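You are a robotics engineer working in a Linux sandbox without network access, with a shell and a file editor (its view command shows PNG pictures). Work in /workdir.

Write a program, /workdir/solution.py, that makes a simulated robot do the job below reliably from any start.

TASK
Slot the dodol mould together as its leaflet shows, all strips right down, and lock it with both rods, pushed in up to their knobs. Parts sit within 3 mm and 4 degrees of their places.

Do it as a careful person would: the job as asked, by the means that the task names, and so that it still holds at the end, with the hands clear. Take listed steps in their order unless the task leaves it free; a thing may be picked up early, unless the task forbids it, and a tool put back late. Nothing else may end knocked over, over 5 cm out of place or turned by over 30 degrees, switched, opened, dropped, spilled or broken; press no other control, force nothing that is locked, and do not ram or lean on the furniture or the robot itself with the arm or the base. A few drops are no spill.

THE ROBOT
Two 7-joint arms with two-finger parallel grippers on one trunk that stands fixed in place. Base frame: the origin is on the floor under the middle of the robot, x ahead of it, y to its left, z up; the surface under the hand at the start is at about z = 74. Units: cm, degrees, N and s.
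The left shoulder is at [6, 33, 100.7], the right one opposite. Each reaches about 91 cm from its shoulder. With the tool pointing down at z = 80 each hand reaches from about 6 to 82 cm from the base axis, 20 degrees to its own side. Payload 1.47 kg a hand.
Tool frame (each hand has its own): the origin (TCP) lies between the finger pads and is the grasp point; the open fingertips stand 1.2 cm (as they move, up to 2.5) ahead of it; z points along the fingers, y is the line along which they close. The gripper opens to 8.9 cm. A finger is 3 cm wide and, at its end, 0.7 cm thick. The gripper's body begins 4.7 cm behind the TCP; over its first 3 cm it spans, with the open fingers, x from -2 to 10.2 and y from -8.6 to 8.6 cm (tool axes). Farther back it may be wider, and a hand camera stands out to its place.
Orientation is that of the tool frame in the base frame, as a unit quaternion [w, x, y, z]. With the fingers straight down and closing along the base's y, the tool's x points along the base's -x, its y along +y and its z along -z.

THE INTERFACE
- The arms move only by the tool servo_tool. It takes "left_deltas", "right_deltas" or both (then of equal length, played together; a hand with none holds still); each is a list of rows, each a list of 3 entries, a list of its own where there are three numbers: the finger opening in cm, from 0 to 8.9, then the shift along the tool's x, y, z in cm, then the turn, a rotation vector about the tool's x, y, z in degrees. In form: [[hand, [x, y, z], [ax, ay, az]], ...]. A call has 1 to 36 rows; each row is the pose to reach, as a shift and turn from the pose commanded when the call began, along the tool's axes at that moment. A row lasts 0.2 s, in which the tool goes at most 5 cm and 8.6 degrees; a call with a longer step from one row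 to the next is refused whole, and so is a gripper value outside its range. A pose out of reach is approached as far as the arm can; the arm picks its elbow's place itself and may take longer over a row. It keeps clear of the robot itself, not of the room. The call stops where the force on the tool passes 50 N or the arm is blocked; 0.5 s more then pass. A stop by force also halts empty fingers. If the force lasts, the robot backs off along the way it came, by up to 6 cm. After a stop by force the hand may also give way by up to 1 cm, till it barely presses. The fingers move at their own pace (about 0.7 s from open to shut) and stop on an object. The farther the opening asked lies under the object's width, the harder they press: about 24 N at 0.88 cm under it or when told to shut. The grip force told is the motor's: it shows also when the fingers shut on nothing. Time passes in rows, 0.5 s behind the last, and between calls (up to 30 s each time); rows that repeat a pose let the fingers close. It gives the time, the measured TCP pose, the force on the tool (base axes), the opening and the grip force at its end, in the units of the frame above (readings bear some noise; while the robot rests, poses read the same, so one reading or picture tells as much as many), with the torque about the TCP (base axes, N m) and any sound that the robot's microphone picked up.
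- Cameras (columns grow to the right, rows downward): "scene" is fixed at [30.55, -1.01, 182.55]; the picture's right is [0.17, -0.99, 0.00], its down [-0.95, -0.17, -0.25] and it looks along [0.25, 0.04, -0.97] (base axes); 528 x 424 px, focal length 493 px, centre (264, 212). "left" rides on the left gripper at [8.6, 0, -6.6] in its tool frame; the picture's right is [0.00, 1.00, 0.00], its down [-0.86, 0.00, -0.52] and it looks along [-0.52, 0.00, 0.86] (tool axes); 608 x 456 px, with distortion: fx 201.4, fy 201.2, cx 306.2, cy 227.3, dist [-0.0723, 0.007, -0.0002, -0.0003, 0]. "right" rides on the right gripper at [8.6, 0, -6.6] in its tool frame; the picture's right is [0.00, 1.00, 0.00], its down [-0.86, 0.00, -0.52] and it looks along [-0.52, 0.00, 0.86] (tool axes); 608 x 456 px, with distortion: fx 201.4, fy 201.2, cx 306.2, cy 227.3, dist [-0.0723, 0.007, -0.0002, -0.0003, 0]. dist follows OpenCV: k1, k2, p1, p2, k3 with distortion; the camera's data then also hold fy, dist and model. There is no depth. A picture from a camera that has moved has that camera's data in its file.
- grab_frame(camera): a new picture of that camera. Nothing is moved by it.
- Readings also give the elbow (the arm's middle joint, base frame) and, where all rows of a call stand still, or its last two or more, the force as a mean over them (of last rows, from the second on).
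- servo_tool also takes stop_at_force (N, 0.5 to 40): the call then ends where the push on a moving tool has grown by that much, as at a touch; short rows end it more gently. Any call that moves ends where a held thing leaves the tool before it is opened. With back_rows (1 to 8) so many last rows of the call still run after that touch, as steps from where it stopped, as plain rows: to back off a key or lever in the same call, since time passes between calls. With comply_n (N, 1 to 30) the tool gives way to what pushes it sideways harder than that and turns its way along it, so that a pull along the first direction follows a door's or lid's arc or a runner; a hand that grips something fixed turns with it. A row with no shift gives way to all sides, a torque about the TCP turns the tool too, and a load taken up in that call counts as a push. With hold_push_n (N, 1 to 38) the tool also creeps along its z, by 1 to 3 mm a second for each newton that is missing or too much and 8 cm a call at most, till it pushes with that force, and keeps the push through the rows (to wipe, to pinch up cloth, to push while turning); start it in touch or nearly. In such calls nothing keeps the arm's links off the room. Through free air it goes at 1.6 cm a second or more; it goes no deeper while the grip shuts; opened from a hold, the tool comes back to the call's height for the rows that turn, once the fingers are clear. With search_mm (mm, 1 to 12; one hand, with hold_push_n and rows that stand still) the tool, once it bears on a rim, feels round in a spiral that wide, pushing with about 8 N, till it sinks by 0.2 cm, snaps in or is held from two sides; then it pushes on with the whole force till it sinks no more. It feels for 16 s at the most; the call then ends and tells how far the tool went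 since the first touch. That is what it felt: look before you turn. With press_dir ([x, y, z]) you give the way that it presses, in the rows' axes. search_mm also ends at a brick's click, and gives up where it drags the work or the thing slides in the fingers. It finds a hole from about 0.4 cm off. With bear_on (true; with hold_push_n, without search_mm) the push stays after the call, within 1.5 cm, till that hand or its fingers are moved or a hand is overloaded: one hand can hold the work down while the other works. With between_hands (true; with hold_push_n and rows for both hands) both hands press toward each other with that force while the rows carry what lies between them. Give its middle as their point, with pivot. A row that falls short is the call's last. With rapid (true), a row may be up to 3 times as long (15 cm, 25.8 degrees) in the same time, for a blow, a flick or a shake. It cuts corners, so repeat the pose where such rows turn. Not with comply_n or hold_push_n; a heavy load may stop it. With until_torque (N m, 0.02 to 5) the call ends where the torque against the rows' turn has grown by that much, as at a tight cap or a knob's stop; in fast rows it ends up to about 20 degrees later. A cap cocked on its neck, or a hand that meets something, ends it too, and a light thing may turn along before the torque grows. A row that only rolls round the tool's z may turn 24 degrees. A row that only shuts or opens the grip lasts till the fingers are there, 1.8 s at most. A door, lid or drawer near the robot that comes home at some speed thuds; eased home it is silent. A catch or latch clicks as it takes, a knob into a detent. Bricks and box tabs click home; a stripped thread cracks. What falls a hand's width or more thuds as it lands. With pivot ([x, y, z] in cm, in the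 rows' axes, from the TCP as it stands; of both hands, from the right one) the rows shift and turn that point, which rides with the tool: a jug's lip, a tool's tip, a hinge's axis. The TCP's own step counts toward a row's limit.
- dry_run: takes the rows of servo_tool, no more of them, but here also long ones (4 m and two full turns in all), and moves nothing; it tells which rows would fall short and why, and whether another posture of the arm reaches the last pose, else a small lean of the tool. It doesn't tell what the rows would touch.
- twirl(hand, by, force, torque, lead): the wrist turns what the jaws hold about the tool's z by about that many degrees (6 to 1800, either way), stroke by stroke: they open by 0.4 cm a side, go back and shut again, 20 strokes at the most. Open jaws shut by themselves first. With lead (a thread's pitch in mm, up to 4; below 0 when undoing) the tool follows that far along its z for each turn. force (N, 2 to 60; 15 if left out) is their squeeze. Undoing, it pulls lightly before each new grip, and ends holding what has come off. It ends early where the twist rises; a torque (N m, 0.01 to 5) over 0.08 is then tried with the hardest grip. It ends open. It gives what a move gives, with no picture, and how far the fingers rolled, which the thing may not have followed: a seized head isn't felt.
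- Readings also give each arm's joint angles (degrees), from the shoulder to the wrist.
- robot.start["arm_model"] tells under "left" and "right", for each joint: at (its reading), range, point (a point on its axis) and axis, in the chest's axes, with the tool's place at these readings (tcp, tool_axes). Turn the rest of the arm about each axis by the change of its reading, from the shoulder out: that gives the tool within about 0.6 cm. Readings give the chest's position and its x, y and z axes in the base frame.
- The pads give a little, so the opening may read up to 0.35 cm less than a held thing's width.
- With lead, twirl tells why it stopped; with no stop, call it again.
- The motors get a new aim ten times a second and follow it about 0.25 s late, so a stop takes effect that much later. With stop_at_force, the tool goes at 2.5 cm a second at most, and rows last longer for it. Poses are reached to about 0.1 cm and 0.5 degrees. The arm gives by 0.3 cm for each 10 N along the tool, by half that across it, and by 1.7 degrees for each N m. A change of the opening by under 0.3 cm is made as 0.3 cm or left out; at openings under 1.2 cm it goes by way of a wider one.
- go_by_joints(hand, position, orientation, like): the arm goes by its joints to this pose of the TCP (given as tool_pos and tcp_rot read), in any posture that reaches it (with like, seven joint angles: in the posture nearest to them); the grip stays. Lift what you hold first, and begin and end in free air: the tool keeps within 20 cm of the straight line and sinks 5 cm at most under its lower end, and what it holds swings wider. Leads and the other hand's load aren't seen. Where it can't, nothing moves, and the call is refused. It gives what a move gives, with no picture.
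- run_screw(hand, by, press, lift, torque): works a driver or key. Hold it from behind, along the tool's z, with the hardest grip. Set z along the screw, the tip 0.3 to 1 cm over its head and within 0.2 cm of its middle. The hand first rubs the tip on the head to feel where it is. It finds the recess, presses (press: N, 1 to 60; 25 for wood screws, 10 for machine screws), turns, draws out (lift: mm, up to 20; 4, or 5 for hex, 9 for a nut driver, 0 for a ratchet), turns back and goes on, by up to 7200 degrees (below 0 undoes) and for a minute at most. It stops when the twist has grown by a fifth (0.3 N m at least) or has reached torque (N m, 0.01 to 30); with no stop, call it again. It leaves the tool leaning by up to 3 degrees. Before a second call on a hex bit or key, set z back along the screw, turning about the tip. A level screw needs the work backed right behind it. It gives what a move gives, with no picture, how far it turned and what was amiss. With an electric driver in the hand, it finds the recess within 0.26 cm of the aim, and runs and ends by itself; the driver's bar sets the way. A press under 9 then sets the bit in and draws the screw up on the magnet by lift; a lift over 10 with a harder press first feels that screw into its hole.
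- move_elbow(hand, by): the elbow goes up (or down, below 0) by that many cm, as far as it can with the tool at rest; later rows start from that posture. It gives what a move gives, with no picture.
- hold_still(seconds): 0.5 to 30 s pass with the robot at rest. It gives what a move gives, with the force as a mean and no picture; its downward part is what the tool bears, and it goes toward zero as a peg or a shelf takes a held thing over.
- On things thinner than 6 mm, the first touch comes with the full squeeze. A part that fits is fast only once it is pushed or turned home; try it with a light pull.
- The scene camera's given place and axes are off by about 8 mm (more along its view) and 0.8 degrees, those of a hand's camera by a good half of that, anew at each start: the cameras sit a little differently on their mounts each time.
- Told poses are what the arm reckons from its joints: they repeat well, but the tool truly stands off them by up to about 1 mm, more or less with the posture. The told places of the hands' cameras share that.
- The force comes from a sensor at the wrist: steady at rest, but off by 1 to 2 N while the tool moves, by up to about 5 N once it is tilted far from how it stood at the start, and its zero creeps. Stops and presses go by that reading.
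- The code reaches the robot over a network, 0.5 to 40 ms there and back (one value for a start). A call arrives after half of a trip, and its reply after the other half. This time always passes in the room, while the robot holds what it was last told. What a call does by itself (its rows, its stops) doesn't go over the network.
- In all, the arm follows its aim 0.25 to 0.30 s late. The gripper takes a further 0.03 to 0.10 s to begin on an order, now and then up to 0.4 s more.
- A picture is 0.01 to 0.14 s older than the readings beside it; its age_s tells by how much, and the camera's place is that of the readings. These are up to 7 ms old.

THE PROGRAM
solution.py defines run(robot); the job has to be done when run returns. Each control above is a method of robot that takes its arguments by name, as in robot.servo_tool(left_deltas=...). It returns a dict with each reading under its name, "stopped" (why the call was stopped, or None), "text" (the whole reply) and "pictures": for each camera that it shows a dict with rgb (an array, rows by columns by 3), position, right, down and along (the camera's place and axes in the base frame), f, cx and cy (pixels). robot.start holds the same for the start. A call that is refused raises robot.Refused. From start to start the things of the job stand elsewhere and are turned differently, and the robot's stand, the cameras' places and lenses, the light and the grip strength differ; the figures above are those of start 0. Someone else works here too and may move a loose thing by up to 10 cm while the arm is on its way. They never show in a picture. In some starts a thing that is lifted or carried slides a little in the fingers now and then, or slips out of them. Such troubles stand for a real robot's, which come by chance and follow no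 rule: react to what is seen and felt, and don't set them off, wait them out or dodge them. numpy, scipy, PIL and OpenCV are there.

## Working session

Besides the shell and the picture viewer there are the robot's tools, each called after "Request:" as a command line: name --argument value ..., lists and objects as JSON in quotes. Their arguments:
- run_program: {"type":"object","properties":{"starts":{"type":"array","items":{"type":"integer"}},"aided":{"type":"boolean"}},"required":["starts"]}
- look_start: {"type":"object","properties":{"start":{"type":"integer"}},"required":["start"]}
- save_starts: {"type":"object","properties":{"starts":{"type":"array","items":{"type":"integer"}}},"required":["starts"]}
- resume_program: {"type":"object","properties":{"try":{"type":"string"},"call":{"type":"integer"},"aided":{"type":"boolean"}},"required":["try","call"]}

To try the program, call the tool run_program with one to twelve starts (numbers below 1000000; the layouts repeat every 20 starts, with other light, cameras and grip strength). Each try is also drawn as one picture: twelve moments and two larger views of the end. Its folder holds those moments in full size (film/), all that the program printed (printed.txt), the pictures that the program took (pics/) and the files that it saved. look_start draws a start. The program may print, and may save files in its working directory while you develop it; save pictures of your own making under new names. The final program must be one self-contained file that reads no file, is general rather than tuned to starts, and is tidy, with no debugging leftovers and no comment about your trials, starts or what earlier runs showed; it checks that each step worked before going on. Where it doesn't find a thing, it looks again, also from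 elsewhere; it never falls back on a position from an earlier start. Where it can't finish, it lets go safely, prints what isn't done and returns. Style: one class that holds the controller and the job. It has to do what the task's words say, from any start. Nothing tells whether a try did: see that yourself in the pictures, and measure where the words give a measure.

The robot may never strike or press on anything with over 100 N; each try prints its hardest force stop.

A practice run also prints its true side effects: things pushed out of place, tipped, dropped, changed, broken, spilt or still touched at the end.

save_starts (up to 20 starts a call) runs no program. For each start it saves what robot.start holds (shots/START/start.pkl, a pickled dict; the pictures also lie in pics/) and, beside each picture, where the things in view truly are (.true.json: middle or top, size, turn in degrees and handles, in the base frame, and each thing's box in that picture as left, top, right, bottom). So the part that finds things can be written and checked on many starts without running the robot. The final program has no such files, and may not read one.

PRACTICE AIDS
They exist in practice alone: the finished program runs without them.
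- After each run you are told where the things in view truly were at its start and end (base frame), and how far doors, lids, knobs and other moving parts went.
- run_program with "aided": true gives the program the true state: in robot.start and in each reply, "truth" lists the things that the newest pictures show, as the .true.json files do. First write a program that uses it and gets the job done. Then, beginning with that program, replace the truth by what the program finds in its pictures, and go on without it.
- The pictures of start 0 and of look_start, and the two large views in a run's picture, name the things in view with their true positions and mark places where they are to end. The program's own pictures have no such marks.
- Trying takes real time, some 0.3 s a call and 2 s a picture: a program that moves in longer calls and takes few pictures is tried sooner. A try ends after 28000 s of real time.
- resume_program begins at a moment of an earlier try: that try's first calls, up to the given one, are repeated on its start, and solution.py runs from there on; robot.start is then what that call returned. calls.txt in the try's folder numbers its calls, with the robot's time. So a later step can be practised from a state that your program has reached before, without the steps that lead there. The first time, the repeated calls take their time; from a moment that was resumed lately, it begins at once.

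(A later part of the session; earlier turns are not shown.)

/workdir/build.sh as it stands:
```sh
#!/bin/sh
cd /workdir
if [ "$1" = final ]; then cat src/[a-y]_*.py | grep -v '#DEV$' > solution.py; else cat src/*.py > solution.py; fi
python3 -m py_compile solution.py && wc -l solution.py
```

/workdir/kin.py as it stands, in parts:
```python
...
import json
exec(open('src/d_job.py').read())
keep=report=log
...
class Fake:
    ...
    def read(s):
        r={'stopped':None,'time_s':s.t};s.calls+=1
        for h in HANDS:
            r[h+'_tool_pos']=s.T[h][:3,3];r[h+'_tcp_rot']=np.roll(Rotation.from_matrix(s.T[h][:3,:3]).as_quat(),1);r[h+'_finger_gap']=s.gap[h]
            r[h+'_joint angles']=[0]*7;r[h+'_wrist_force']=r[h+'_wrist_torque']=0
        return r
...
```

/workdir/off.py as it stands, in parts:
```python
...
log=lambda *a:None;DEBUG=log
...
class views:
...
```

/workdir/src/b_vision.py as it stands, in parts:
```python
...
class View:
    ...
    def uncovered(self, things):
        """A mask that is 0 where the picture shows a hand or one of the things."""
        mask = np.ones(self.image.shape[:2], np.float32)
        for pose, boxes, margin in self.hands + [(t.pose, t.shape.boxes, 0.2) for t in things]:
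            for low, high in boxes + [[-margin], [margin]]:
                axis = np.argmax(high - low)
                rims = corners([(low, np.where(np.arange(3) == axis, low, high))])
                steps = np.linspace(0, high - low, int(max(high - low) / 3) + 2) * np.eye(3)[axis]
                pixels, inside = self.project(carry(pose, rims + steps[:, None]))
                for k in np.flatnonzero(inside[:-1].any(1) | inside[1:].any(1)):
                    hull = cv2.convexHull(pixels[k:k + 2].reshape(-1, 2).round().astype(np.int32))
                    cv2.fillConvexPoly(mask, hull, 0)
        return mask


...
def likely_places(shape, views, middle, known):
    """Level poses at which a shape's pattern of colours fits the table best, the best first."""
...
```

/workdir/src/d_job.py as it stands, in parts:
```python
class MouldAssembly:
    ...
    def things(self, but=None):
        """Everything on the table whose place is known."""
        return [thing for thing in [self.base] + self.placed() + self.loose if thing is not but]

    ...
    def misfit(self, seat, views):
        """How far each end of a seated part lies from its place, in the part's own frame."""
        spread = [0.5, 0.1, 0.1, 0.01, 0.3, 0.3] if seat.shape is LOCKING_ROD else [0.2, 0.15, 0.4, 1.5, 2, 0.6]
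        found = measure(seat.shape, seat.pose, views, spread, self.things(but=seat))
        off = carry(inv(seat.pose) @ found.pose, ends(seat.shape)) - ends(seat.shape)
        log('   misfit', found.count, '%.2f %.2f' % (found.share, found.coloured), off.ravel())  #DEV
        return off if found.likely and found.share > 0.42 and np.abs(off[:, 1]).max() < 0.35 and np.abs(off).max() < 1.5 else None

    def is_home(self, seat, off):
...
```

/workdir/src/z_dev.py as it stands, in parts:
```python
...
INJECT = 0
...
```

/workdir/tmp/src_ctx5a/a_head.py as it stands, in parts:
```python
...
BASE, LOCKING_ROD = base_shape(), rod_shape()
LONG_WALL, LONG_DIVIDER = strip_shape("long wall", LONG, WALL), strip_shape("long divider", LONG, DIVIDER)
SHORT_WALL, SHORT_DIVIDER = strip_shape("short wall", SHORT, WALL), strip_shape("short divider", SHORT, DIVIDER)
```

```bash
cd /workdir; grep -v "pic \|view \|  base " runs/023_start52/log.txt | sed -n 1,45p | cut -c1-150
```

```text
543.5 calibration 7 [2.47 1.37 1.56 1.74 1.4  1.41 0.35]
543.5 calibrated [56.15 12.95 74.   -0.06  0.07  7.82] [array([ 0.32,  0.23,  0.59, -0.38,  0.14,  0.69]), array([ 0.56,  0.02, -0.73, -0.03,  0.22, -
582.2    misfit 532 0.51 0.94 [-0.08 -0.01  0.01 -0.08 -0.    0.07]
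582.2    misfit 571 0.46 0.88 [ 0.01  0.08  0.01  0.01  0.06 -0.01]
582.2    misfit 489 0.42 0.94 [-0.05 -0.03  0.06 -0.05  0.01  0.03]
582.2    misfit 503 0.41 0.92 [-0.04 -0.03  0.04 -0.04 -0.01  0.02]
582.2    misfit 289 0.56 0.85 [ 0.07 -0.03 -0.01  0.07 -0.09 -0.04]
582.2    misfit 239 0.27 0.32 [-0.01 -0.29  0.11 -0.01 -0.4   0.04]
582.2    misfit 296 0.22 0.04 [ 0.04  0.08 -0.11  0.04 -0.01 -0.  ]
582.2    misfit 366 0.22 0.04 [ 0.01  0.   -0.28 -0.01  0.07  0.37]
582.2    misfit 363 0.23 0.04 [0.02 0.04 0.16 0.01 0.22 0.37]
582.2    misfit 283 0.40 0.01 [ 0.99  0.18 -0.28  0.99  0.26 -0.13]
582.2    misfit 324 0.36 0.00 [ 0.12 -0.36  0.11  0.12 -0.14 -0.04]
582.2   survey base [56.26 12.99 74.  ] yaw 8.0 tilt 0 share 0.00 
582.2   survey long wall [63.21 13.97 77.5 ] yaw 98.0 tilt 0 share 0.00 
582.2   survey long wall [49.31 12.01 77.5 ] yaw 98.0 tilt 0 share 0.00 
582.2   survey short wall [54.97 22.17 77.5 ] yaw 8.0 tilt 0 share 0.00 
582.2   survey short wall [ 54.23 -19.41  78.33] yaw -0.7 tilt 61 share 0.40 
582.2   survey short divider [ 53.74 -26.6   76.99] yaw 178.3 tilt 0 share 0.63 
582.2   survey short divider [ 53.89 -17.42  76.98] yaw 178.4 tilt 1 share 0.68 
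582.2   survey short divider [54.21 -8.21 76.93] yaw 178.3 tilt 0 share 0.57 
582.2   survey long divider [54.05 12.64 77.53] yaw 98.0 tilt 1 share 0.44 
582.2   survey long divider [58.51 13.26 77.54] yaw 98.1 tilt 1 share 0.39 
582.2   survey rod [50.62 33.   75.8 ] yaw -0.9 tilt 0 share 0.55 
582.2   survey rod [50.48 36.69 75.62] yaw -1.1 tilt 0 share 0.52 
615.9 UNWIND right [174.4, -48.7, -125.1, 91.2, -48.7, 49.0, 18.5]
622.6    unwound [-6.3, 5.5, -10.3, 108.4, 0.9, 66.4, -16.7]
626.7    astray right [-0.08 -0.14 -0.2  -0.23  0.33 -0.14] None [-0.6, 0.0, -0.3] 8.88
626.7    misfit 228 0.68 0.98 [-0.04 -0.01 -0.   -0.04 -0.02  0.  ]
631.1    astray right [ 0.2   0.06  0.1  -0.11 -0.34 -0.23] None [-0.1, -0.2, -0.4] 8.88
642.0    astray right [ 0.13 -0.07 -0.2   0.34  0.23  0.23] None [0.2, -0.3, -0.4] 8.88
642.0    misfit 227 0.69 0.89 [-0.03  0.01  0.   -0.03 -0.03 -0.02]
642.0 PICK long divider [58.51 13.26 77.54] left [ -0.   -0.    2.3   0.  180.    0. ] 1.6
647.4    astray right [ 0.14 -0.01 -0.15 -0.11 -0.    0.11] None [0.0, -0.3, -0.4] 8.88
653.0    relocate long divider 67 0.74 1.00 [ 0.07 -0.18  0.06  0.62 -0.06 -0.4 ]
658.3    relocate long divider 120 0.77 0.99 [ 0.   -0.02 -0.01 -0.12  0.03  0.01]
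658.3    grip miss [-0.02 -0.06  0.1   0.37  0.12 -0.19] False [58.62 13.33 79.99]
660.9    astray left [ 0.05  0.18 -0.1  -0.41 -0.11  0.04] None [-2.8, -0.4, 0.4] 0.52
660.9    shut 0.52 [-2.8, -0.4, 0.4] [-0.02, 0.04, 0.18]
662.1    lifted 0.52 [0.2, 0.4, -1.3] [-0.06, 0.01, 0.0]
669.0    astray right [-0.3  -0.01 -0.17  0.04  0.03 -0.11] None [-1.5, 0.2, -0.4] 8.88
670.2    sight 141 0.66 0.94 [-0.11  0.1  -0.12  0.03  0.12 -0.74]
673.9    sight 121 0.68 0.91 [-0.05 -0.05  0.05 -0.11 -0.09  0.18]
673.9    line up [ 0.03 -0.12 -0.01 -0.33  0.09 -0.07]
679.1    astray left [ 0.01 -0.18 -0.18  0.38  0.19  0.27] None [-0.6, 0.3, 2.6] 0.48
```

```bash
cd /workdir; grep -H misfit runs/01[5-9]*/log.txt runs/02*/log.txt | awk '$4>0.3 && $4<0.47 && $5>0.4' | sed 's/  */ /g' | cut -c6-120; echo; grep -H misfit runs/01[8-9]*/log.txt runs/02*/log.txt | awk '$4<0.42 && $5<0.8 {print $4,$5}' | sort -k2 -n | tail -8
```

```text
018_start20/log.txt:212.1 misfit 204 0.33 0.53 [-0.12 0.7 -0.48 -0.12 0.67 -0.41]
018_start20/log.txt:546.5 misfit 230 0.34 0.43 [-0.05 0.78 -0.49 -0.05 0.74 -0.42]
019_start50/log.txt:207.7 misfit 202 0.31 0.47 [ 0.16 -0.58 -0.37 0.16 -0.73 -0.54]
022_start54/log.txt:203.7 misfit 207 0.31 0.53 [-0.14 0.79 -0.6 -0.14 0.74 -0.57]
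022_start55/log.txt:170.8 misfit 228 0.31 0.49 [-0.24 -0.61 -0.48 -0.24 -0.74 -0.62]
023_start52/log.txt:582.2 misfit 571 0.46 0.88 [ 0.01 0.08 0.01 0.01 0.06 -0.01]
023_start52/log.txt:582.2 misfit 489 0.42 0.94 [-0.05 -0.03 0.06 -0.05 0.01 0.03]
023_start52/log.txt:582.2 misfit 503 0.41 0.92 [-0.04 -0.03 0.04 -0.04 -0.01 0.02]

0.30 0.45
0.28 0.47
0.29 0.47
0.31 0.47
0.20 0.49
0.31 0.49
0.31 0.53
0.33 0.53
```

```bash
cd /workdir; cat off.py; cat t25.py; ls runs | tr '\n' ' '; df -h . | tail -1
```

```text
# offline helpers
import pickle,time,sys,glob
exec(''.join(open(f).read() for f in sorted(glob.glob('/workdir/src/[a-c]_*.py'))))
np.set_printoptions(precision=2,suppress=True,linewidth=180)
NM={'mould base':BASE,'long mould wall':LONG_WALL,'long divider':LONG_DIVIDER,'short mould wall':SHORT_WALL,'short divider':SHORT_DIVIDER,'locking rod':LOCKING_ROD}
log=lambda *a:None;DEBUG=log
def toolof(r,h):
    T=shift(*r[h+'_tool_pos']);T[:3,:3]=Rotation.from_quat(np.roll(r[h+'_tcp_rot'],-1)).as_matrix();return T
def thing(t):
    s=NM[t['name']];c=list(t['centre']);yaw=t['yaw']
    if s is BASE: c[2]=74;yaw+=90
    if s is LOCKING_ROD: yaw+=180
    return Record(shape=s,pose=shift(*c)@turn(z=yaw)@turn(x=t['tilt']),tilt=t['tilt'])
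def load(run):
    L=pickle.load(open(f'/workdir/runs/{run}/log.pkl','rb'));V=[];T={}
    for v in L:
        p=dict(v['pic']);p['rgb']=cv2.imdecode(p['rgb'],1);h=v['hand'];r=v['last']
        hands=[(toolof(r,k),hand_boxes(r[k+'_finger_gap'])[:-1 if k==h else None],.5) for k in HANDS]
        w=View(p,h,np.eye(4),hands);w.tag=v['tag'];V.append(w)
        for t in v['truth']:
            if t['name'] in NM:T[tuple(t['centre'])]=t
    return V,[thing(t) for t in T.values()]
def draw(view,things,others=(),sc=2):
    im=cv2.resize(view.lens['rgb'][...,::-1],None,fx=sc,fy=sc,interpolation=cv2.INTER_CUBIC)
    for t in things:
        eye=carry(inv(t.pose),view.pose[:3,3]);p=rod_outline(eye)[0] if t.shape is LOCKING_ROD else t.shape.points
        ok=view.sees(carry(t.pose,p),[o for o in list(things)+list(others) if o is not t])
        if t.shape is not LOCKING_ROD: ok&=~hidden(eye,p+.4*unit(eye-p),np.eye(4),t.shape.boxes,.025)
        for u in view.project(carry(t.pose,p[ok]))[0]:cv2.circle(im,tuple(int(a) for a in (u*sc+(sc-1)/2)*8),9,(0,255,0),-1,cv2.LINE_AA,3)
    return im
SH={s.name:s for s in NM.values()}
class views:
    def __init__(self,run): self.L=pickle.load(open(glob.glob(f'/workdir/runs/{run}*')[0]+'/views.pkl','rb'));self.c={}
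    def __len__(self): return len(self.L)
    def __getitem__(self,i):
        if i not in self.c:
            if len(self.c)>20: self.c={}
            v=self.L[i];p=dict(v['pic']);p['rgb']=cv2.imdecode(p['rgb'],1);w=View(p,v['hand'],v['mount'],v['hands']);w.d=v
            if v['plate'] is not None:w.sort_colours(v['plate'])
            w.things=[Record(shape=SH[n],pose=P) for n,P in v['things'] if n in SH];w.held=[Record(shape=SH[n],pose=P) for n,P in v['held'].values()];self.c[i]=w
        return self.c[i]
from off import *
import re
V=views('019_start45');vs=[V[i] for i in range(14,22)]
th=V[22].things;known=[t for t in th if t.shape is not LOCKING_ROD]
import off
def dbg(tries):
    for t in tries:print(t.pose[:3,3],'%.0f'%bearing(t.pose[:,0]),t.count,'%.2f %.2f'%(t.share,t.coloured),t.sure)
off.DEBUG=dbg;print(len(find([LOCKING_ROD],2,vs,th[0].pose[:3,3],known)))
for v in vs:v.tinted=v.image
off.DEBUG=dbg;print(len(find([LOCKING_ROD],2,vs,th[0].pose[:3,3],known)))
002_start5 003_start5 004_start7 005_start7 006_start0 006_start11 006_start13 006_start17 007_start13 008_start13 009_start11 009_start17 010_start13 011_start0 012_start11 013_start16 014_start16 015_start16 015_start5 016_start5 017_start20 017_start24 017_start28 017_start31 018_start20 018_start21 018_start30 018_start31 018_start33 018_start37 019_start40 019_start42 019_start43 019_start45 019_start46 019_start47 019_start49 019_start50 020_start40 021_start40 022_start41 022_start44 022_start48 022_start51 022_start52 022_start54 022_start55 022_start56 022_start58 022_start59 023_start52 /dev/vda        252G  5.4G   76G   7% /
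```

```bash
cd /workdir; python3 - <<'EOF'
def sub(path, old, new, count=1):
    s = open(path).read()
    assert s.count(old) >= 1, (path, old)
    open(path, 'w').write(s.replace(old, new, count))
sub('src/d_job.py', '''        return off if found.likely and found.share > 0.42 and np.abs(off[:, 1]).max() < 0.35 and np.abs(off).max() < 1.5 else None
''', '''        there = found.likely and (found.share > 0.42 or found.coloured > 0.75)
        return off if there and np.abs(off[:, 1]).max() < 0.35 and np.abs(off).max() < 1.5 else None
''')
sub('src/b_vision.py', '''        """A mask that is 0 where the picture shows a hand or one of the things."""
        mask = np.ones(self.image.shape[:2], np.float32)
        for pose, boxes, margin in self.hands + [(t.pose, t.shape.boxes, 0.2) for t in things]:
''', '''        """A mask that is 0 where the picture shows a hand or one of the things, bar the base's plate."""
        mask = np.ones(self.image.shape[:2], np.float32)
        for pose, boxes, margin in self.hands + [(t.pose, t.shape.boxes[int(t.shape is BASE):], 0.2) for t in things]:
''')
EOF
cat > t30.py <<'EOF'
from off import *
import off
for run in sys.argv[1:]:
    V=views(run);L=open(glob.glob(f'runs/{run}*')[0]+'/log.txt').read().split('\n')
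    k=next(i for i,l in enumerate(L) if 'survey base' in l);last=max(int(l.split()[2]) for l in L[:k] if l.split()[1:2]==['pic'])
    vs=[V[i] for i in range(last-7,last+1)];th=V[last+1].things;known=[t for t in th if t.shape is BASE]
    out=[]
    for s in (LONG_WALL,SHORT_WALL):
        for p in islice(likely_places(s,vs,th[0].pose[:3,3],known),6):
            d=[np.linalg.norm(p[:2,3]-t.pose[:2,3]) for t in th];t=th[int(np.argmin(d))]
            out.append(t.shape.name[0]+t.shape.name.split()[-1][0] if min(d)<4 else 'B' if np.linalg.norm(p[:2,3]-th[0].pose[:2,3])<16 else '-')
        out.append('|')
    print(run,*out,flush=True)
EOF
python3 t30.py 022_start41 022_start44 022_start48 022_start51 022_start54 022_start55 022_start56 022_start58 022_start59 019_start40 019_start42 019_start43 019_start45 019_start46 019_start47 019_start49 019_start50 018_start33 018_start37
```

```text
022_start41 lw lw sw sw - - | sw sw lw lw - - |
022_start44 lw lw sw sw lw - | sw sw lw lw - - |
022_start48 lw lw sw sw - - | sw sw lw lw - - |
022_start51 lw lw sw sw - - | sw lw lw sw - - |
022_start54 lw lw sw sw - - | sw sw lw lw - - |
022_start55 lw lw sw sw - - | sw sw lw lw - - |
022_start56 lw sw sw lw - - | sw sw lw lw - - |
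022_start58 lw sw sw lw - - | sw sw lw - lw - |
022_start59 lw lw sw sw - - | sw sw lw lw - ld |
019_start40 lw sw lw sw - - | sw sw lw - lw - |
019_start42 lw sw lw sw - lw | sw sw lw lw - - |
019_start43 lw lw sw sw - - | sw sw lw lw - - |
019_start45 sw sw lw lw lw - | sw sw lw lw - - |
019_start46 lw lw sw sw lw - | sw sw lw lw - - |
019_start47 lw sw lw sw - - | sw sw lw lw - - |
019_start49 lw lw sw sw - - | sw sw lw lw - - |
019_start50 lw sw sw lw - - | sw sw lw - lw - |
018_start33 sw lw lw sw - sw | sw sw lw lw sw - |
018_start37 lw sw lw sw lw - | sw sw lw lw - - |
```

```bash
cd /workdir; sed -i 's/^INJECT = .*/INJECT = 0.6/' src/z_dev.py; ./build.sh
```

```text
1715 solution.py
```

Request:
run_program --starts '[41,42,45,46]' --aided true

```text
start 41: the program ran to its end; ended at 1383 s after 671 calls; force stops 0; side effects: none; picture: runs/024_start41/film.png
truly, at the start (base frame, cm): mould base middle [66.9, 2.2, 77.5], turned -88.0 degrees; long divider middle [63.4, 43.0, 76.9], turned 4.0 degrees; long mould wall middle [63.7, 38.6, 76.9], turned 4.0 degrees; long mould wall middle [64.0, 34.1, 76.9], turned 4.0 degrees; long divider middle [64.3, 30.1, 76.9], turned 4.0 degrees; short divider middle [62.0, -17.3, 76.9], turned 0.0 degrees; short mould wall middle [56.0, -40.8, 75.7], turned 3.0 degrees; short divider middle [62.0, -26.5, 76.9], turned 0.0 degrees; short mould wall middle [62.0, -31.1, 76.9], turned 0.0 degrees; short divider middle [62.0, -35.7, 76.9], turned 0.0 degrees; locking rod middle [64.6, 25.8, 75.6], turned -176.0 degrees; locking rod middle [64.8, 22.1, 75.6], turned -176.0 degrees; mould strip board middle [62.0, -26.5, 75.1], turned -90.0 degrees
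truly, at the end (base frame, cm): mould base middle [66.9, 2.2, 77.5], turned -88.0 degrees; long divider middle [64.7, 2.2, 77.5], turned -88.0 degrees; long mould wall middle [59.9, 2.0, 77.5], turned 92.0 degrees; long mould wall middle [73.9, 2.5, 77.5], turned 92.0 degrees; long divider middle [69.2, 2.3, 77.5], turned 92.0 degrees; short divider middle [66.8, 6.8, 77.5], turned 2.0 degrees; short mould wall middle [66.6, 11.5, 77.5], turned -178.0 degrees; short divider middle [66.9, 2.3, 77.5], turned 2.0 degrees; short mould wall middle [67.3, -7.0, 77.5], turned 2.0 degrees; short divider middle [67.1, -2.2, 77.5], turned 2.0 degrees; locking rod middle [74.0, 1.3, 79.6], turned -88.0 degrees; locking rod middle [60.0, 0.8, 79.6], turned -88.0 degrees; mould rod board middle [64.1, 32.4, 75.1], turned -86.0 degrees; mould strip board middle [62.0, -26.5, 75.1], turned -90.0 degrees; stirrer pan middle [83.0, -56.5, 77.6], turned -90.0 degrees; blue syrup pan middle [84.0, 63.0, 77.7], turned 0.0 degrees
Setback: a long wall slipped out of the fingers
Setback: a long divider slipped out of the fingers
Setback: a long divider slipped out of the fingers
Setback: a short wall slipped out of the fingers
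Setback: a short wall slipped out of the fingers
Setback: a short divider slipped out of the fingers
Setback: a short divider slipped out of the fingers
Setback: a rod slipped out of the fingers
The mould is slotted together and locked.

start 42: the program ran to its end; ended at 1213 s after 601 calls; force stops 0; side effects: none; picture: runs/024_start42/film.png
truly, at the start (base frame, cm): mould base middle [59.3, 3.0, 77.5], turned -93.0 degrees; long divider middle [58.7, 43.9, 76.9], turned -1.0 degrees; long mould wall middle [58.6, 39.4, 76.9], turned -1.0 degrees; long mould wall middle [58.6, 34.9, 76.9], turned -1.0 degrees; long divider middle [58.5, 30.9, 76.9], turned -1.0 degrees; short divider middle [57.9, -18.1, 76.9], turned 0.0 degrees; short mould wall middle [57.8, -22.7, 76.9], turned 0.0 degrees; short divider middle [57.8, -27.3, 76.9], turned 0.0 degrees; short mould wall middle [52.1, -31.7, 76.9], turned -8.0 degrees; short divider middle [57.8, -36.5, 76.9], turned 0.0 degrees; locking rod middle [58.5, 26.6, 75.6], turned 179.0 degrees; locking rod middle [58.5, 22.9, 75.6], turned 179.0 degrees; mould strip board middle [57.8, -27.3, 75.1], turned -90.0 degrees; mould rod board middle [58.6, 33.4, 75.1], turned -91.0 degrees
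truly, at the end (base frame, cm): mould base middle [59.3, 3.1, 77.5], turned -93.0 degrees; long divider middle [57.0, 3.2, 77.5], turned -93.0 degrees; long mould wall middle [66.3, 2.8, 77.5], turned -93.0 degrees; long mould wall middle [52.3, 3.5, 77.5], turned 87.0 degrees; long divider middle [61.5, 3.0, 77.5], turned -93.0 degrees; short divider middle [59.1, -1.4, 77.5], turned -3.0 degrees; short mould wall middle [59.7, 12.3, 77.5], turned 177.0 degrees; short divider middle [59.5, 7.6, 77.5], turned -3.0 degrees; short mould wall middle [58.8, -6.1, 77.5], turned -3.0 degrees; short divider middle [59.3, 3.1, 77.5], turned -3.0 degrees; locking rod middle [52.2, 2.2, 79.6], turned -93.0 degrees; locking rod middle [66.3, 1.5, 79.6], turned -93.0 degrees; mould rod board middle [58.6, 33.4, 75.1], turned -91.0 degrees; mould strip board middle [57.8, -27.2, 75.1], turned -90.0 degrees; stirrer pan middle [78.0, -56.5, 77.6], turned -90.0 degrees; blue syrup pan middle [79.0, 63.0, 77.7], turned 0.0 degrees
Setback: a long wall slipped out of the fingers
Setback: a long divider slipped out of the fingers
Setback: a short wall slipped out of the fingers
Setback: a rod slipped out of the fingers
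Setback: a rod is not where it was
The mould is slotted together and locked.

start 45: the program ran to its end; ended at 1070 s after 533 calls; force stops 0; side effects: none; picture: runs/024_start45/film.png
truly, at the start (base frame, cm): mould base middle [60.4, 13.5, 77.5], turned -84.0 degrees; long divider middle [55.6, 53.5, 76.9], turned 3.0 degrees; long mould wall middle [55.8, 49.1, 76.9], turned 3.0 degrees; long mould wall middle [56.0, 44.6, 76.9], turned 3.0 degrees; long divider middle [56.2, 40.6, 76.9], turned 3.0 degrees; short divider middle [58.3, -8.0, 76.9], turned 0.0 degrees; short mould wall middle [58.4, -12.6, 76.9], turned 0.0 degrees; short divider middle [58.4, -17.2, 76.9], turned 0.0 degrees; short mould wall middle [58.4, -21.8, 76.9], turned 0.0 degrees; short divider middle [58.4, -26.4, 76.9], turned 0.0 degrees; locking rod middle [56.5, 36.3, 75.6], turned -177.0 degrees; locking rod middle [56.6, 32.6, 75.6], turned -177.0 degrees; mould strip board middle [58.4, -17.2, 75.1], turned -90.0 degrees; mould rod board middle [56.1, 43.1, 75.1], turned -87.0 degrees
truly, at the end (base frame, cm): mould base middle [60.4, 13.5, 77.5], turned -84.0 degrees; long divider middle [62.7, 13.7, 77.5], turned -84.0 degrees; long mould wall middle [67.4, 14.2, 77.5], turned -84.0 degrees; long mould wall middle [53.5, 12.8, 77.5], turned -84.0 degrees; long divider middle [58.2, 13.3, 77.5], turned -84.0 degrees; short divider middle [60.0, 17.9, 77.5], turned 5.0 degrees; short mould wall middle [59.5, 22.7, 77.5], turned 6.0 degrees; short divider middle [60.4, 13.5, 77.5], turned -175.0 degrees; short mould wall middle [61.3, 4.3, 77.5], turned 6.0 degrees; short divider middle [60.9, 9.0, 77.5], turned 5.0 degrees; locking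 rod middle [53.5, 11.6, 79.6], turned -84.0 degrees; locking rod middle [67.5, 13.0, 79.6], turned -84.0 degrees; mould rod board middle [56.1, 43.1, 75.1], turned -87.0 degrees; stirrer pan middle [78.0, -46.5, 77.6], turned -90.0 degrees; mould strip board middle [58.4, -17.3, 75.1], turned -90.0 degrees; gear arm middle [66.5, -75.9, 78.6], turned -90.0 degrees
Setback: a long wall slipped out of the fingers
Setback: a long wall slipped out of the fingers
Setback: a rod slipped out of the fingers
The mould is slotted together and locked.

start 46: the program ran to its end; ended at 1247 s after 623 calls; force stops 0; side effects: none; picture: runs/024_start46/film.png
truly, at the start (base frame, cm): mould base middle [61.9, 2.8, 77.5], turned -90.0 degrees; long divider middle [57.5, 42.6, 76.9], turned -3.0 degrees; long mould wall middle [57.2, 38.1, 76.9], turned -3.0 degrees; long mould wall middle [57.0, 33.6, 76.9], turned -3.0 degrees; long divider middle [56.7, 29.6, 76.9], turned -3.0 degrees; short divider middle [59.7, -17.7, 76.9], turned -8.0 degrees; short mould wall middle [59.0, -22.3, 76.9], turned -8.0 degrees; short divider middle [58.4, -26.9, 76.9], turned -8.0 degrees; short mould wall middle [52.6, -44.2, 76.1], turned -56.0 degrees; short divider middle [57.1, -36.0, 76.9], turned -8.0 degrees; locking rod middle [56.5, 25.3, 75.6], turned 177.0 degrees; locking rod middle [56.3, 21.6, 75.6], turned 177.0 degrees; mould rod board middle [56.9, 32.1, 75.1], turned -93.0 degrees; mould strip board middle [58.4, -26.9, 75.1], turned -98.0 degrees
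truly, at the end (base frame, cm): mould base middle [62.0, 2.8, 77.5], turned -90.0 degrees; long divider middle [59.7, 2.8, 77.5], turned -90.0 degrees; long mould wall middle [55.0, 2.8, 77.5], turned 90.0 degrees; long mould wall middle [69.0, 2.9, 77.5], turned 90.0 degrees; long divider middle [64.2, 2.8, 77.5], turned -90.0 degrees; short divider middle [62.0, -1.7, 77.5], turned 0.0 degrees; short mould wall middle [62.0, -6.4, 77.5], turned 0.0 degrees; short divider middle [62.0, 2.8, 77.5], turned 0.0 degrees; short mould wall middle [61.9, 12.1, 77.5], turned 0.0 degrees; short divider middle [61.9, 7.3, 77.5], turned 0.0 degrees; locking rod middle [54.9, 1.6, 79.6], turned -90.0 degrees; locking rod middle [69.0, 1.7, 79.6], turned -90.0 degrees; mould rod board middle [56.9, 31.8, 75.1], turned -94.0 degrees; mould strip board middle [58.4, -26.6, 75.1], turned -98.0 degrees; stirrer pan middle [78.0, -56.5, 77.6], turned -90.0 degrees; blue syrup pan middle [79.0, 63.0, 77.7], turned 0.0 degrees
Setback: a long wall slipped out of the fingers
Setback: a long divider slipped out of the fingers
Setback: a short wall slipped out of the fingers
Setback: a rod slipped out of the fingers
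Setback: a rod slipped out of the fingers
The mould is slotted together and locked.
```

```bash
cd /workdir; cat > drops.sh <<'EOF'
#!/bin/sh
for d in /workdir/runs/$1*; do echo "== $d"; awk '/INJECT/{w=1; $1=""; print; next} /SETBACK|DRAG|LAY|RESULT/&&!/slipped/{print "    ",$0} w&&/PICK/{print "    ",$0; w=0}' $d/log.txt | sed 's/  */ /g' | cut -c1-130; done
EOF
chmod +x drops.sh; ./drops.sh 024
```

```text
== /workdir/runs/024_start41
 INJECT long wall [60.73 18.59 84.38]
 218.5 PICK long wall [59.41 19.43 77.48] left [ -0.37 -1.21 0. 15.7 119.27 119.27] 1.6
 INJECT long divider [69.23 2.29 84.7 ]
 416.8 PICK long divider [63.47 43.12 76.81] left [ 0. 0. 2.3 180. 0. 0. ] 1.6
 INJECT long divider [62.74 33.57 84.38]
 474.9 PICK long divider [63.14 35.12 77.82] left [ -0. -0. 2.3 0. 180. 0. ] 1.6
 INJECT short wall [ 61.53 -22.78 84.23]
 596.3 PICK short wall [ 56.04 -40.83 75.7 ] right [ 0.46 0. 3.11 178.46 0. -23.49] 1.6
 INJECT short wall [62. 0.84 92. ]
 716.0 PICK short wall [61.94 -0.31 79.61] right [ 0. -2.15 0. -90. -0. -0. ] 1.6
 INJECT short divider [ 61.88 -27.98 84.25]
 848.5 PICK short divider [ 62.06 -17.47 76.84] right [ -0.28 0. 2.25 179.01 -0. 18.82] 1.6
 INJECT short divider [ 58.52 -20.72 84.97]
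 977.3 PICK short divider [ 44.52 -22.68 74.46] left [ 0. 2.4 -0. 90. 0. 0. ] 1.6
 INJECT rod [63.43 23.84 84.36]
 1104.9 PICK rod [64.63 23.88 76.52] left [ 3.5 0. 2. 180. 0. 0. ] 1.6
 1383.4 RESULT []
== /workdir/runs/024_start42
 INJECT long wall [59.69 25.35 84.4 ]
 180.2 PICK long wall [58.57 39.53 77.03] left [ 0. 0. 2.3 180. 0. 0. ] 1.6
 INJECT long divider [56.97 10.92 84.48]
 436.5 PICK long divider [56.88 11.09 79.08] left [ -2.32 -0. 2.3 0. 180. 0. ] 1.6
 INJECT short wall [ 52.44 -31.7 83.39]
 613.0 PICK short wall [ 52.47 -31.82 76.86] right [ 4.64 0. 2.8 180. 0. 0. ] 1.6
 INJECT rod [ 59.54 -14.04 84.99]
 850.8 PICK rod [58.52 22.94 75.86] left [ 3.5 0. 1.7 180. 0. 0. ] 1.6
 987.3 SETBACK a rod is not where it was
 1213.1 RESULT []
== /workdir/runs/024_start45
 INJECT long wall [56.96 41.06 84.6 ]
 165.8 PICK long wall [55.8 49.14 76.91] left [ 0. 0. 2.3 180. 0. 0. ] 1.6
 INJECT long wall [55.36 35.45 86.84]
 311.3 PICK long wall [56.39 37.66 78.15] left [ -2.32 -1.3 0. -90. -0. -0. ] 1.6
 INJECT rod [55.76 5.57 91.52]
 797.1 PICK rod [56.71 32.69 75.63] left [ 3.5 0. 1.7 180. 0. 0. ] 1.6
 1069.8 RESULT []
== /workdir/runs/024_start46
 INJECT long wall [54.95 10.69 84.51]
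 236.4 PICK long wall [50.49 10.51 76.07] right [ -2.32 -2.15 0. -90. -0. -0. ] 1.6
 INJECT long divider [58.52 10.8 84.42]
 449.8 PICK long divider [58.28 10.39 77.52] left [ 9.27 -1.55 0. -0. -127.28 -127.28] 1.6
 INJECT short wall [ 58.98 -22.22 81.51]
 593.4 PICK short wall [ 52.6 -44.1 76.07] right [ 4.64 -0. 2.8 0. 180. 0. ] 1.6
 INJECT rod [56.16 23.24 84.45]
 877.7 PICK rod [56.47 21.52 75.88] left [ 3.5 0. 1.7 180. 0. 0. ] 1.6
 INJECT rod [56.18 -6.93 88.19]
 1096.1 PICK rod [50. -0.58 77.83] left [ 1.8 0. 1.7 180. 0. 0. ] 1.6
 1247.5 RESULT []
```

Request:
run_program --starts '[40,43,44,47,48,53]' --aided true

```text
start 40: the program ran to its end; ended at 1743 s after 693 calls; force stops 0; side effects: none; picture: runs/025_start40/film.png
truly, at the start (base frame, cm): mould base middle [55.4, 7.8, 77.5], turned -96.0 degrees; long divider middle [54.1, 48.4, 76.9], turned -2.0 degrees; long mould wall middle [54.9, 53.0, 74.5], turned 1.0 degrees; long mould wall middle [53.8, 39.4, 76.9], turned -2.0 degrees; long divider middle [53.7, 35.4, 76.9], turned -2.0 degrees; short divider middle [53.6, -13.1, 76.9], turned 6.0 degrees; short mould wall middle [54.1, -17.7, 76.9], turned 6.0 degrees; short divider middle [54.6, -22.2, 76.9], turned 6.0 degrees; short mould wall middle [55.1, -26.8, 76.9], turned 6.0 degrees; short divider middle [55.7, -31.4, 76.9], turned 6.0 degrees; locking rod middle [53.6, 31.1, 75.6], turned 178.0 degrees; locking rod middle [53.5, 27.4, 75.6], turned 178.0 degrees; mould strip board middle [54.6, -22.2, 75.1], turned -84.0 degrees; mould rod board middle [53.8, 37.9, 75.1], turned -92.0 degrees
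truly, at the end (base frame, cm): mould base middle [55.3, 7.8, 77.5], turned -96.0 degrees; long divider middle [68.3, -3.6, 74.2], turned 88.0 degrees; long mould wall middle [48.4, 8.6, 77.5], turned -96.0 degrees; long mould wall middle [62.3, 7.1, 77.5], turned -96.0 degrees; long divider middle [57.6, 7.6, 77.5], turned -96.0 degrees; short divider middle [53.7, -13.1, 76.9], turned 7.0 degrees; short mould wall middle [54.2, -18.0, 77.0], turned 6.0 degrees; short divider middle [54.6, -22.2, 76.9], turned 6.0 degrees; short mould wall middle [55.1, -26.8, 76.9], turned 6.0 degrees; short divider middle [55.7, -31.4, 76.9], turned 6.0 degrees; locking rod middle [53.6, 31.0, 75.6], turned 178.0 degrees; locking rod middle [53.5, 27.3, 75.6], turned 178.0 degrees; mould rod board middle [53.8, 37.8, 75.1], turned -92.0 degrees; stirrer pan middle [73.0, -51.5, 77.6], turned -90.0 degrees; mould strip board middle [54.6, -22.2, 75.1], turned -84.0 degrees; blue syrup pan middle [74.0, 68.0, 77.7], turned 0.0 degrees
Setback: a long wall slipped out of the fingers
Setback: a long wall had to be drawn into the open
Setback: a long wall slipped out of the fingers
Setback: a long divider slipped out of the fingers
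Setback: the long divider does not go down
Setback: the long divider does not go down
Setback: the long divider does not go down
Setback: the long divider does not go down
Setback: a long divider slipped out of the fingers
Setback: a long divider had to be drawn into the open
Setback: a long divider had to be drawn into the open
Setback: a long divider had to be drawn into the open
Setback: a long divider had to be drawn into the open
Setback: no long divider was found
Setback: a long divider had to be drawn into the open
Not in place: long divider, short wall, short wall, short divider, short divider, short divider, rod, rod

start 43: the program ran to its end; ended at 840 s after 358 calls; force stops 0; side effects: none; picture: runs/025_start43/film.png
truly, at the start (base frame, cm): mould base middle [56.8, -7.3, 77.5], turned -96.0 degrees; long divider middle [51.1, 33.2, 76.9], turned 2.0 degrees; long mould wall middle [51.2, 28.7, 76.9], turned 2.0 degrees; long mould wall middle [51.4, 24.2, 76.9], turned 2.0 degrees; long divider middle [51.5, 20.2, 76.9], turned 2.0 degrees; short divider middle [52.0, -27.3, 76.9], turned 0.0 degrees; short mould wall middle [46.4, -51.1, 75.7], turned 176.0 degrees; short divider middle [52.0, -36.5, 76.9], turned 0.0 degrees; short mould wall middle [52.0, -41.1, 76.9], turned 0.0 degrees; short divider middle [52.0, -45.7, 76.9], turned 0.0 degrees; locking rod middle [51.7, 15.9, 75.6], turned -178.0 degrees; locking rod middle [51.8, 12.2, 75.6], turned -178.0 degrees; mould strip board middle [52.0, -36.5, 75.1], turned -90.0 degrees; mould rod board middle [51.4, 22.7, 75.1], turned -88.0 degrees; mould leaflet middle [85.3, -9.4, 87.3], turned -100.0 degrees
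truly, at the end (base frame, cm): mould base middle [56.8, -7.3, 77.5], turned -96.0 degrees; long divider middle [59.0, -7.6, 77.5], turned 84.0 degrees; long mould wall middle [63.8, -8.0, 77.5], turned 84.0 degrees; long mould wall middle [49.8, -6.7, 77.5], turned -96.0 degrees; long divider middle [54.6, -7.1, 77.5], turned 84.0 degrees; short divider middle [51.9, -28.9, 76.9], turned -2.0 degrees; short mould wall middle [54.0, -24.2, 75.5], turned 174.0 degrees; short divider middle [51.6, -38.1, 76.9], turned -2.0 degrees; short mould wall middle [57.7, 1.9, 77.5], turned -6.0 degrees; short divider middle [51.2, -47.3, 76.9], turned -2.0 degrees; locking rod middle [51.6, 15.9, 75.6], turned -178.0 degrees; locking rod middle [51.8, 12.2, 75.6], turned -178.0 degrees; mould strip board middle [51.6, -38.1, 75.1], turned -92.0 degrees; blue syrup pan middle [74.0, 53.0, 77.7], turned 0.0 degrees; mould rod board middle [51.4, 22.7, 75.1], turned -88.0 degrees; stirrer pan middle [73.0, -66.5, 77.6], turned -90.0 degrees
Setback: a long divider slipped out of the fingers
Setback: a short wall slipped out of the fingers
Setback: a short wall had to be drawn into the open
Setback: a short wall had to be drawn into the open
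Setback: no short wall was found
Setback: no short wall was found
Setback: no short wall was found
Setback: a short wall had to be drawn into the open
Not in place: short wall, short divider, short divider, short divider, rod, rod

start 44: the program ran to its end; ended at 702 s after 231 calls; force stops 0; side effects: none; picture: runs/025_start44/film.png
truly, at the start (base frame, cm): mould base middle [65.2, -1.4, 77.5], turned -89.0 degrees; long divider middle [64.2, 38.0, 76.9], turned -1.0 degrees; long mould wall middle [64.2, 33.5, 76.9], turned -1.0 degrees; long mould wall middle [64.1, 29.0, 76.9], turned -1.0 degrees; long divider middle [64.1, 25.0, 76.9], turned -1.0 degrees; short divider middle [63.6, -22.8, 76.9], turned -1.0 degrees; short mould wall middle [55.1, -17.6, 74.5], turned -180.0 degrees; short divider middle [63.5, -32.0, 76.9], turned -1.0 degrees; short mould wall middle [58.6, -47.5, 75.7], turned 5.0 degrees; short divider middle [63.4, -41.2, 76.9], turned -1.0 degrees; locking rod middle [64.1, 20.7, 75.6], turned 179.0 degrees; locking rod middle [64.1, 17.0, 75.6], turned 179.0 degrees; mould rod board middle [64.1, 27.5, 75.1], turned -91.0 degrees; mould strip board middle [63.5, -32.0, 75.1], turned -91.0 degrees
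truly, at the end (base frame, cm): mould base middle [57.7, -1.4, 77.5], turned -87.0 degrees; long divider middle [64.2, 38.0, 76.9], turned -1.0 degrees; long mould wall middle [64.7, -1.0, 77.5], turned 93.0 degrees; long mould wall middle [52.2, -1.7, 78.1], turned -87.0 degrees; long divider middle [64.1, 25.0, 76.9], turned -1.0 degrees; short divider middle [63.5, -22.9, 76.9], turned 0.0 degrees; short mould wall middle [55.1, -17.8, 74.5], turned -179.0 degrees; short divider middle [63.5, -32.1, 76.9], turned 0.0 degrees; short mould wall middle [58.6, -47.5, 75.7], turned 5.0 degrees; short divider middle [63.4, -41.3, 76.9], turned 0.0 degrees; locking rod middle [64.1, 20.7, 75.6], turned 179.0 degrees; locking rod middle [64.1, 17.0, 75.6], turned 179.0 degrees; mould strip board middle [63.5, -32.1, 75.1], turned -90.0 degrees; mould rod board middle [64.1, 27.5, 75.1], turned -91.0 degrees; blue syrup pan middle [84.0, 58.0, 77.7], turned 0.0 degrees; stirrer pan middle [83.0, -61.5, 77.6], turned -90.0 degrees
Setback: a long wall slipped out of the fingers
Setback: a long wall had to be drawn into the open
Setback: the base had to be drawn within reach
Setback: the base had to be drawn within reach
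Setback: the base had to be drawn within reach
Setback: no long wall was found
Setback: no long wall was found
Not in place: long wall, long divider, long divider, short wall, short wall, short divider, short divider, short divider, rod, rod

start 47: the program ran to its end; ended at 925 s after 417 calls; force stops 0; side effects: none; picture: runs/025_start47/film.png
truly, at the start (base frame, cm): mould base middle [52.3, 7.7, 77.5], turned -86.0 degrees; long divider middle [51.9, 48.1, 76.9], turned 4.0 degrees; long mould wall middle [52.2, 43.6, 76.9], turned 4.0 degrees; long mould wall middle [52.5, 39.2, 76.9], turned 4.0 degrees; long divider middle [52.8, 35.2, 76.9], turned 4.0 degrees; short divider middle [51.8, -13.7, 76.9], turned -1.0 degrees; short mould wall middle [51.7, -18.3, 76.9], turned -1.0 degrees; short divider middle [51.6, -22.9, 76.9], turned -1.0 degrees; short mould wall middle [51.6, -27.5, 76.9], turned -1.0 degrees; short divider middle [51.5, -32.1, 76.9], turned -1.0 degrees; locking rod middle [53.2, 30.9, 75.6], turned -176.0 degrees; locking rod middle [53.5, 27.2, 75.6], turned -176.0 degrees; mould strip board middle [51.6, -22.9, 75.1], turned -91.0 degrees; mould rod board middle [52.6, 37.7, 75.1], turned -86.0 degrees
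truly, at the end (base frame, cm): mould base middle [52.1, 7.7, 77.5], turned -86.0 degrees; long divider middle [51.9, 48.1, 76.9], turned 4.0 degrees; long mould wall middle [49.1, 41.9, 77.9], turned 0.0 degrees; long mould wall middle [52.3, 17.2, 78.0], turned -51.0 degrees; long divider middle [52.8, 35.2, 76.9], turned 4.0 degrees; short divider middle [51.8, -13.7, 76.9], turned -1.0 degrees; short mould wall middle [51.7, -18.3, 76.9], turned -1.0 degrees; short divider middle [51.6, -22.9, 76.9], turned -1.0 degrees; short mould wall middle [51.6, -27.5, 76.9], turned -1.0 degrees; short divider middle [51.5, -32.1, 76.9], turned -1.0 degrees; locking rod middle [53.2, 30.9, 75.6], turned -176.0 degrees; locking rod middle [53.5, 27.2, 75.6], turned -176.0 degrees; mould rod board middle [52.6, 37.6, 75.1], turned -86.0 degrees; stirrer pan middle [73.0, -51.5, 77.6], turned -90.0 degrees; mould strip board middle [51.6, -22.9, 75.1], turned -91.0 degrees; gear arm middle [61.5, -80.9, 78.6], turned -90.0 degrees
Setback: a long wall slipped out of the fingers
Setback: the long wall does not go down
Setback: the long wall does not go down
Setback: the long wall does not go down
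Setback: the long wall does not go down
Setback: the long wall does not go down
Setback: the long wall does not go down
Not in place: long wall, long wall, long divider, long divider, short wall, short wall, short divider, short divider, short divider, rod, rod

start 48: the program ran to its end; ended at 1594 s after 773 calls; force stops 0; side effects: none; picture: runs/025_start48/film.png
truly, at the start (base frame, cm): mould base middle [68.5, -1.9, 77.5], turned -86.0 degrees; long divider middle [68.6, 38.8, 76.9], turned 4.0 degrees; long mould wall middle [68.9, 34.3, 76.9], turned 4.0 degrees; long mould wall middle [69.1, 29.8, 76.9], turned 4.0 degrees; long divider middle [69.4, 25.8, 76.9], turned 4.0 degrees; short divider middle [67.9, -23.6, 76.9], turned 0.0 degrees; short mould wall middle [61.5, -48.4, 75.7], turned -25.0 degrees; short divider middle [67.9, -32.8, 76.9], turned 0.0 degrees; short mould wall middle [67.9, -37.4, 76.9], turned 0.0 degrees; short divider middle [67.9, -42.0, 76.9], turned 0.0 degrees; locking rod middle [69.7, 21.5, 75.6], turned -176.0 degrees; locking rod middle [69.9, 17.8, 75.6], turned -176.0 degrees; mould strip board middle [67.9, -32.8, 75.1], turned -90.0 degrees
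truly, at the end (base frame, cm): mould base middle [61.2, -2.3, 77.5], turned -84.0 degrees; long divider middle [63.5, -2.1, 77.5], turned -84.0 degrees; long mould wall middle [54.3, -3.0, 77.5], turned -84.0 degrees; long mould wall middle [68.2, -1.6, 77.5], turned -84.0 degrees; long divider middle [59.0, -2.5, 77.5], turned -84.0 degrees; short divider middle [61.7, -6.8, 77.5], turned -174.0 degrees; short mould wall middle [60.2, 6.9, 77.5], turned 6.0 degrees; short divider middle [61.2, -2.3, 77.5], turned -174.0 degrees; short mould wall middle [62.2, -11.5, 77.5], turned 6.0 degrees; short divider middle [60.7, 2.2, 77.5], turned 6.0 degrees; locking rod middle [68.2, -2.7, 79.6], turned -84.0 degrees; locking rod middle [54.4, -4.1, 79.6], turned -84.0 degrees; mould strip board middle [67.9, -34.2, 75.1], turned -90.0 degrees; mould rod board middle [69.2, 28.2, 75.1], turned -86.0 degrees; blue syrup pan middle [89.0, 58.0, 77.7], turned 0.0 degrees; stirrer pan middle [88.0, -61.5, 77.6], turned -90.0 degrees
Setback: a long divider slipped out of the fingers
Setback: the short wall does not go down
Setback: a short divider slipped out of the fingers
Setback: a short divider slipped out of the fingers
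Setback: a short divider had to be drawn into the open
Setback: a short divider had to be drawn into the open
Setback: the base had to be drawn within reach
Setback: the base had to be drawn within reach
Setback: the base had to be drawn within reach
Setback: a short divider slipped out of the fingers
The mould is slotted together and locked.

start 53: the program ran to its end; ended at 1520 s after 757 calls; force stops 0; side effects: none; picture: runs/025_start53/film.png
truly, at the start (base frame, cm): mould base middle [70.4, -2.0, 77.5], turned -84.0 degrees; long divider middle [64.5, 39.2, 76.9], turned -2.0 degrees; long mould wall middle [64.4, 34.7, 76.9], turned -2.0 degrees; long mould wall middle [64.3, 30.2, 76.9], turned -2.0 degrees; long divider middle [64.2, 26.2, 76.9], turned -2.0 degrees; short divider middle [68.6, -24.0, 76.9], turned -2.0 degrees; short mould wall middle [55.3, -30.5, 74.9], turned -87.0 degrees; short divider middle [68.3, -33.2, 76.9], turned -2.0 degrees; short mould wall middle [68.2, -37.8, 76.9], turned -2.0 degrees; short divider middle [68.1, -42.4, 76.9], turned -2.0 degrees; locking rod middle [64.1, 21.9, 75.6], turned 178.0 degrees; locking rod middle [64.0, 18.2, 75.6], turned 178.0 degrees; mould rod board middle [64.2, 28.7, 75.1], turned -92.0 degrees
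truly, at the end (base frame, cm): mould base middle [70.3, -1.9, 77.5], turned -84.0 degrees; long divider middle [72.5, -1.6, 77.5], turned -84.0 degrees; long mould wall middle [77.3, -1.1, 77.5], turned -84.0 degrees; long mould wall middle [63.3, -2.5, 77.5], turned -84.0 degrees; long divider middle [68.1, -2.1, 77.5], turned -84.0 degrees; short divider middle [69.9, 2.6, 77.5], turned 6.0 degrees; short mould wall middle [71.2, -11.0, 77.5], turned 6.0 degrees; short divider middle [70.3, -1.9, 77.5], turned 6.0 degrees; short mould wall middle [69.4, 7.3, 77.5], turned -174.0 degrees; short divider middle [70.8, -6.3, 77.5], turned 6.0 degrees; locking rod middle [77.4, -2.3, 79.6], turned -84.0 degrees; locking rod middle [63.5, -3.7, 79.6], turned -84.0 degrees; mould strip board middle [68.3, -33.2, 75.1], turned -92.0 degrees; mould rod board middle [64.2, 28.8, 75.1], turned -92.0 degrees; blue syrup pan middle [89.0, 58.0, 77.7], turned 0.0 degrees; stirrer pan middle [88.0, -61.5, 77.6], turned -90.0 degrees
Setback: a long divider slipped out of the fingers
Setback: a short wall slipped out of the fingers
Setback: a short wall had to be drawn into the open
Setback: a short wall had to be drawn into the open
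Setback: a short divider slipped out of the fingers
Setback: a rod slipped out of the fingers
Setback: the fingers did not get down round the rod
Setback: a rod slipped out of the fingers
The mould is slotted together and locked.
```

```bash
cd /workdir; ./drops.sh 025_start4[0347]
```

```text
== /workdir/runs/025_start40
 INJECT long wall [59.09 16.3 84.44]
 183.5 PICK long wall [56.03 15.03 77.81] left [ -0. -1.3 -0. -0. -127.28 -127.28] 1.6
 320.4 DRAG long wall [-0.04 2.1 0. ]
 330.3 SETBACK a long wall had to be drawn into the open
 INJECT long wall [53.37 29.88 86.76]
 465.6 PICK long wall [52.12 30.02 78.2 ] left [ -0. 1.3 0. 0. 127.28 -127.28] 1.6
 INJECT long divider [56.47 15.06 84.48]
 632.0 PICK long divider [53.81 35.36 76.98] left [ -0. -0. 2.3 0. 180. 0. ] 1.6
 709.4 SETBACK the long divider does not go down
 766.2 SETBACK the long divider does not go down
 773.3 LAY DOWN left 0.44057230945890624
 898.5 SETBACK the long divider does not go down
 905.5 LAY DOWN left 0.2499598798923097
 1036.6 SETBACK the long divider does not go down
 1043.5 LAY DOWN left 0.200893851051723
 INJECT long divider [55.47 3.72 92. ]
 1238.5 DRAG long divider [-1. 0.04 0. ]
 1293.6 SETBACK a long divider had to be drawn into the open
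 1333.8 DRAG long divider [ 1. -0.04 -0. ]
 1384.6 SETBACK a long divider had to be drawn into the open
 1430.6 DRAG long divider [-1. 0.04 0. ]
 1470.6 SETBACK a long divider had to be drawn into the open
 1510.9 DRAG long divider [ 1. -0.02 -0. ]
 1562.2 SETBACK a long divider had to be drawn into the open
 1606.7 SETBACK no long divider was found
 1676.8 DRAG long divider [-1. 0.03 0. ]
 1735.1 SETBACK a long divider had to be drawn into the open
 1743.0 RESULT ['long divider', 'short wall', 'short wall', 'short divider', 'short divider', 'short divider', 'rod', 'rod']
== /workdir/runs/025_start43
 INJECT long divider [51.64 12.73 84.5 ]
 301.6 PICK long divider [50.77 11.47 76.46] left [ 2.32 -2.4 0. -0. -127.28 -127.28] 1.6
 INJECT short wall [ 55.88 -16.61 84.7 ]
 487.4 DRAG short wall [-0.09 1. 0. ]
 514.0 SETBACK a short wall had to be drawn into the open
 554.3 DRAG short wall [-0.07 1. 0. ]
 582.0 SETBACK a short wall had to be drawn into the open
 623.3 SETBACK no short wall was found
 688.0 SETBACK no short wall was found
 743.6 SETBACK no short wall was found
 801.1 DRAG short wall [-0.18 -2.09 0. ]
 831.1 SETBACK a short wall had to be drawn into the open
 839.6 RESULT ['short wall', 'short divider', 'short divider', 'short divider', 'rod', 'rod']
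== /workdir/runs/025_start44
 INJECT long wall [58.22 -1.42 83.4 ]
 212.9 DRAG long wall [-1. -0.01 0. ]
 255.2 SETBACK a long wall had to be drawn into the open
 360.2 SETBACK the base had to be drawn within reach
 457.5 SETBACK the base had to be drawn within reach
 555.2 SETBACK the base had to be drawn within reach
 592.5 SETBACK no long wall was found
 662.5 SETBACK no long wall was found
 702.1 RESULT ['long wall', 'long divider', 'long divider', 'short wall', 'short wall', 'short divider', 'short divider', 'short d
== /workdir/runs/025_start47
 INJECT long wall [55.96 20.14 84.46]
 185.8 PICK long wall [52.23 43.59 76.88] left [ 0.34 0. 2.21 178.46 0. -23.49] 1.6
 274.4 SETBACK the long wall does not go down
 334.2 SETBACK the long wall does not go down
 341.2 LAY DOWN left 3.037480157106352
 471.7 SETBACK the long wall does not go down
 478.6 LAY DOWN left 0.7937023048021199
 616.1 SETBACK the long wall does not go down
 623.2 LAY DOWN left 0.6021248539212889
 763.3 SETBACK the long wall does not go down
 770.4 LAY DOWN left 1.2035425674265308
 902.5 SETBACK the long wall does not go down
 909.5 LAY DOWN left 1.2339584318289067
 925.3 RESULT ['long wall', 'long wall', 'long divider', 'long divider', 'short wall', 'short wall', 'short divider', 'short divid
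```

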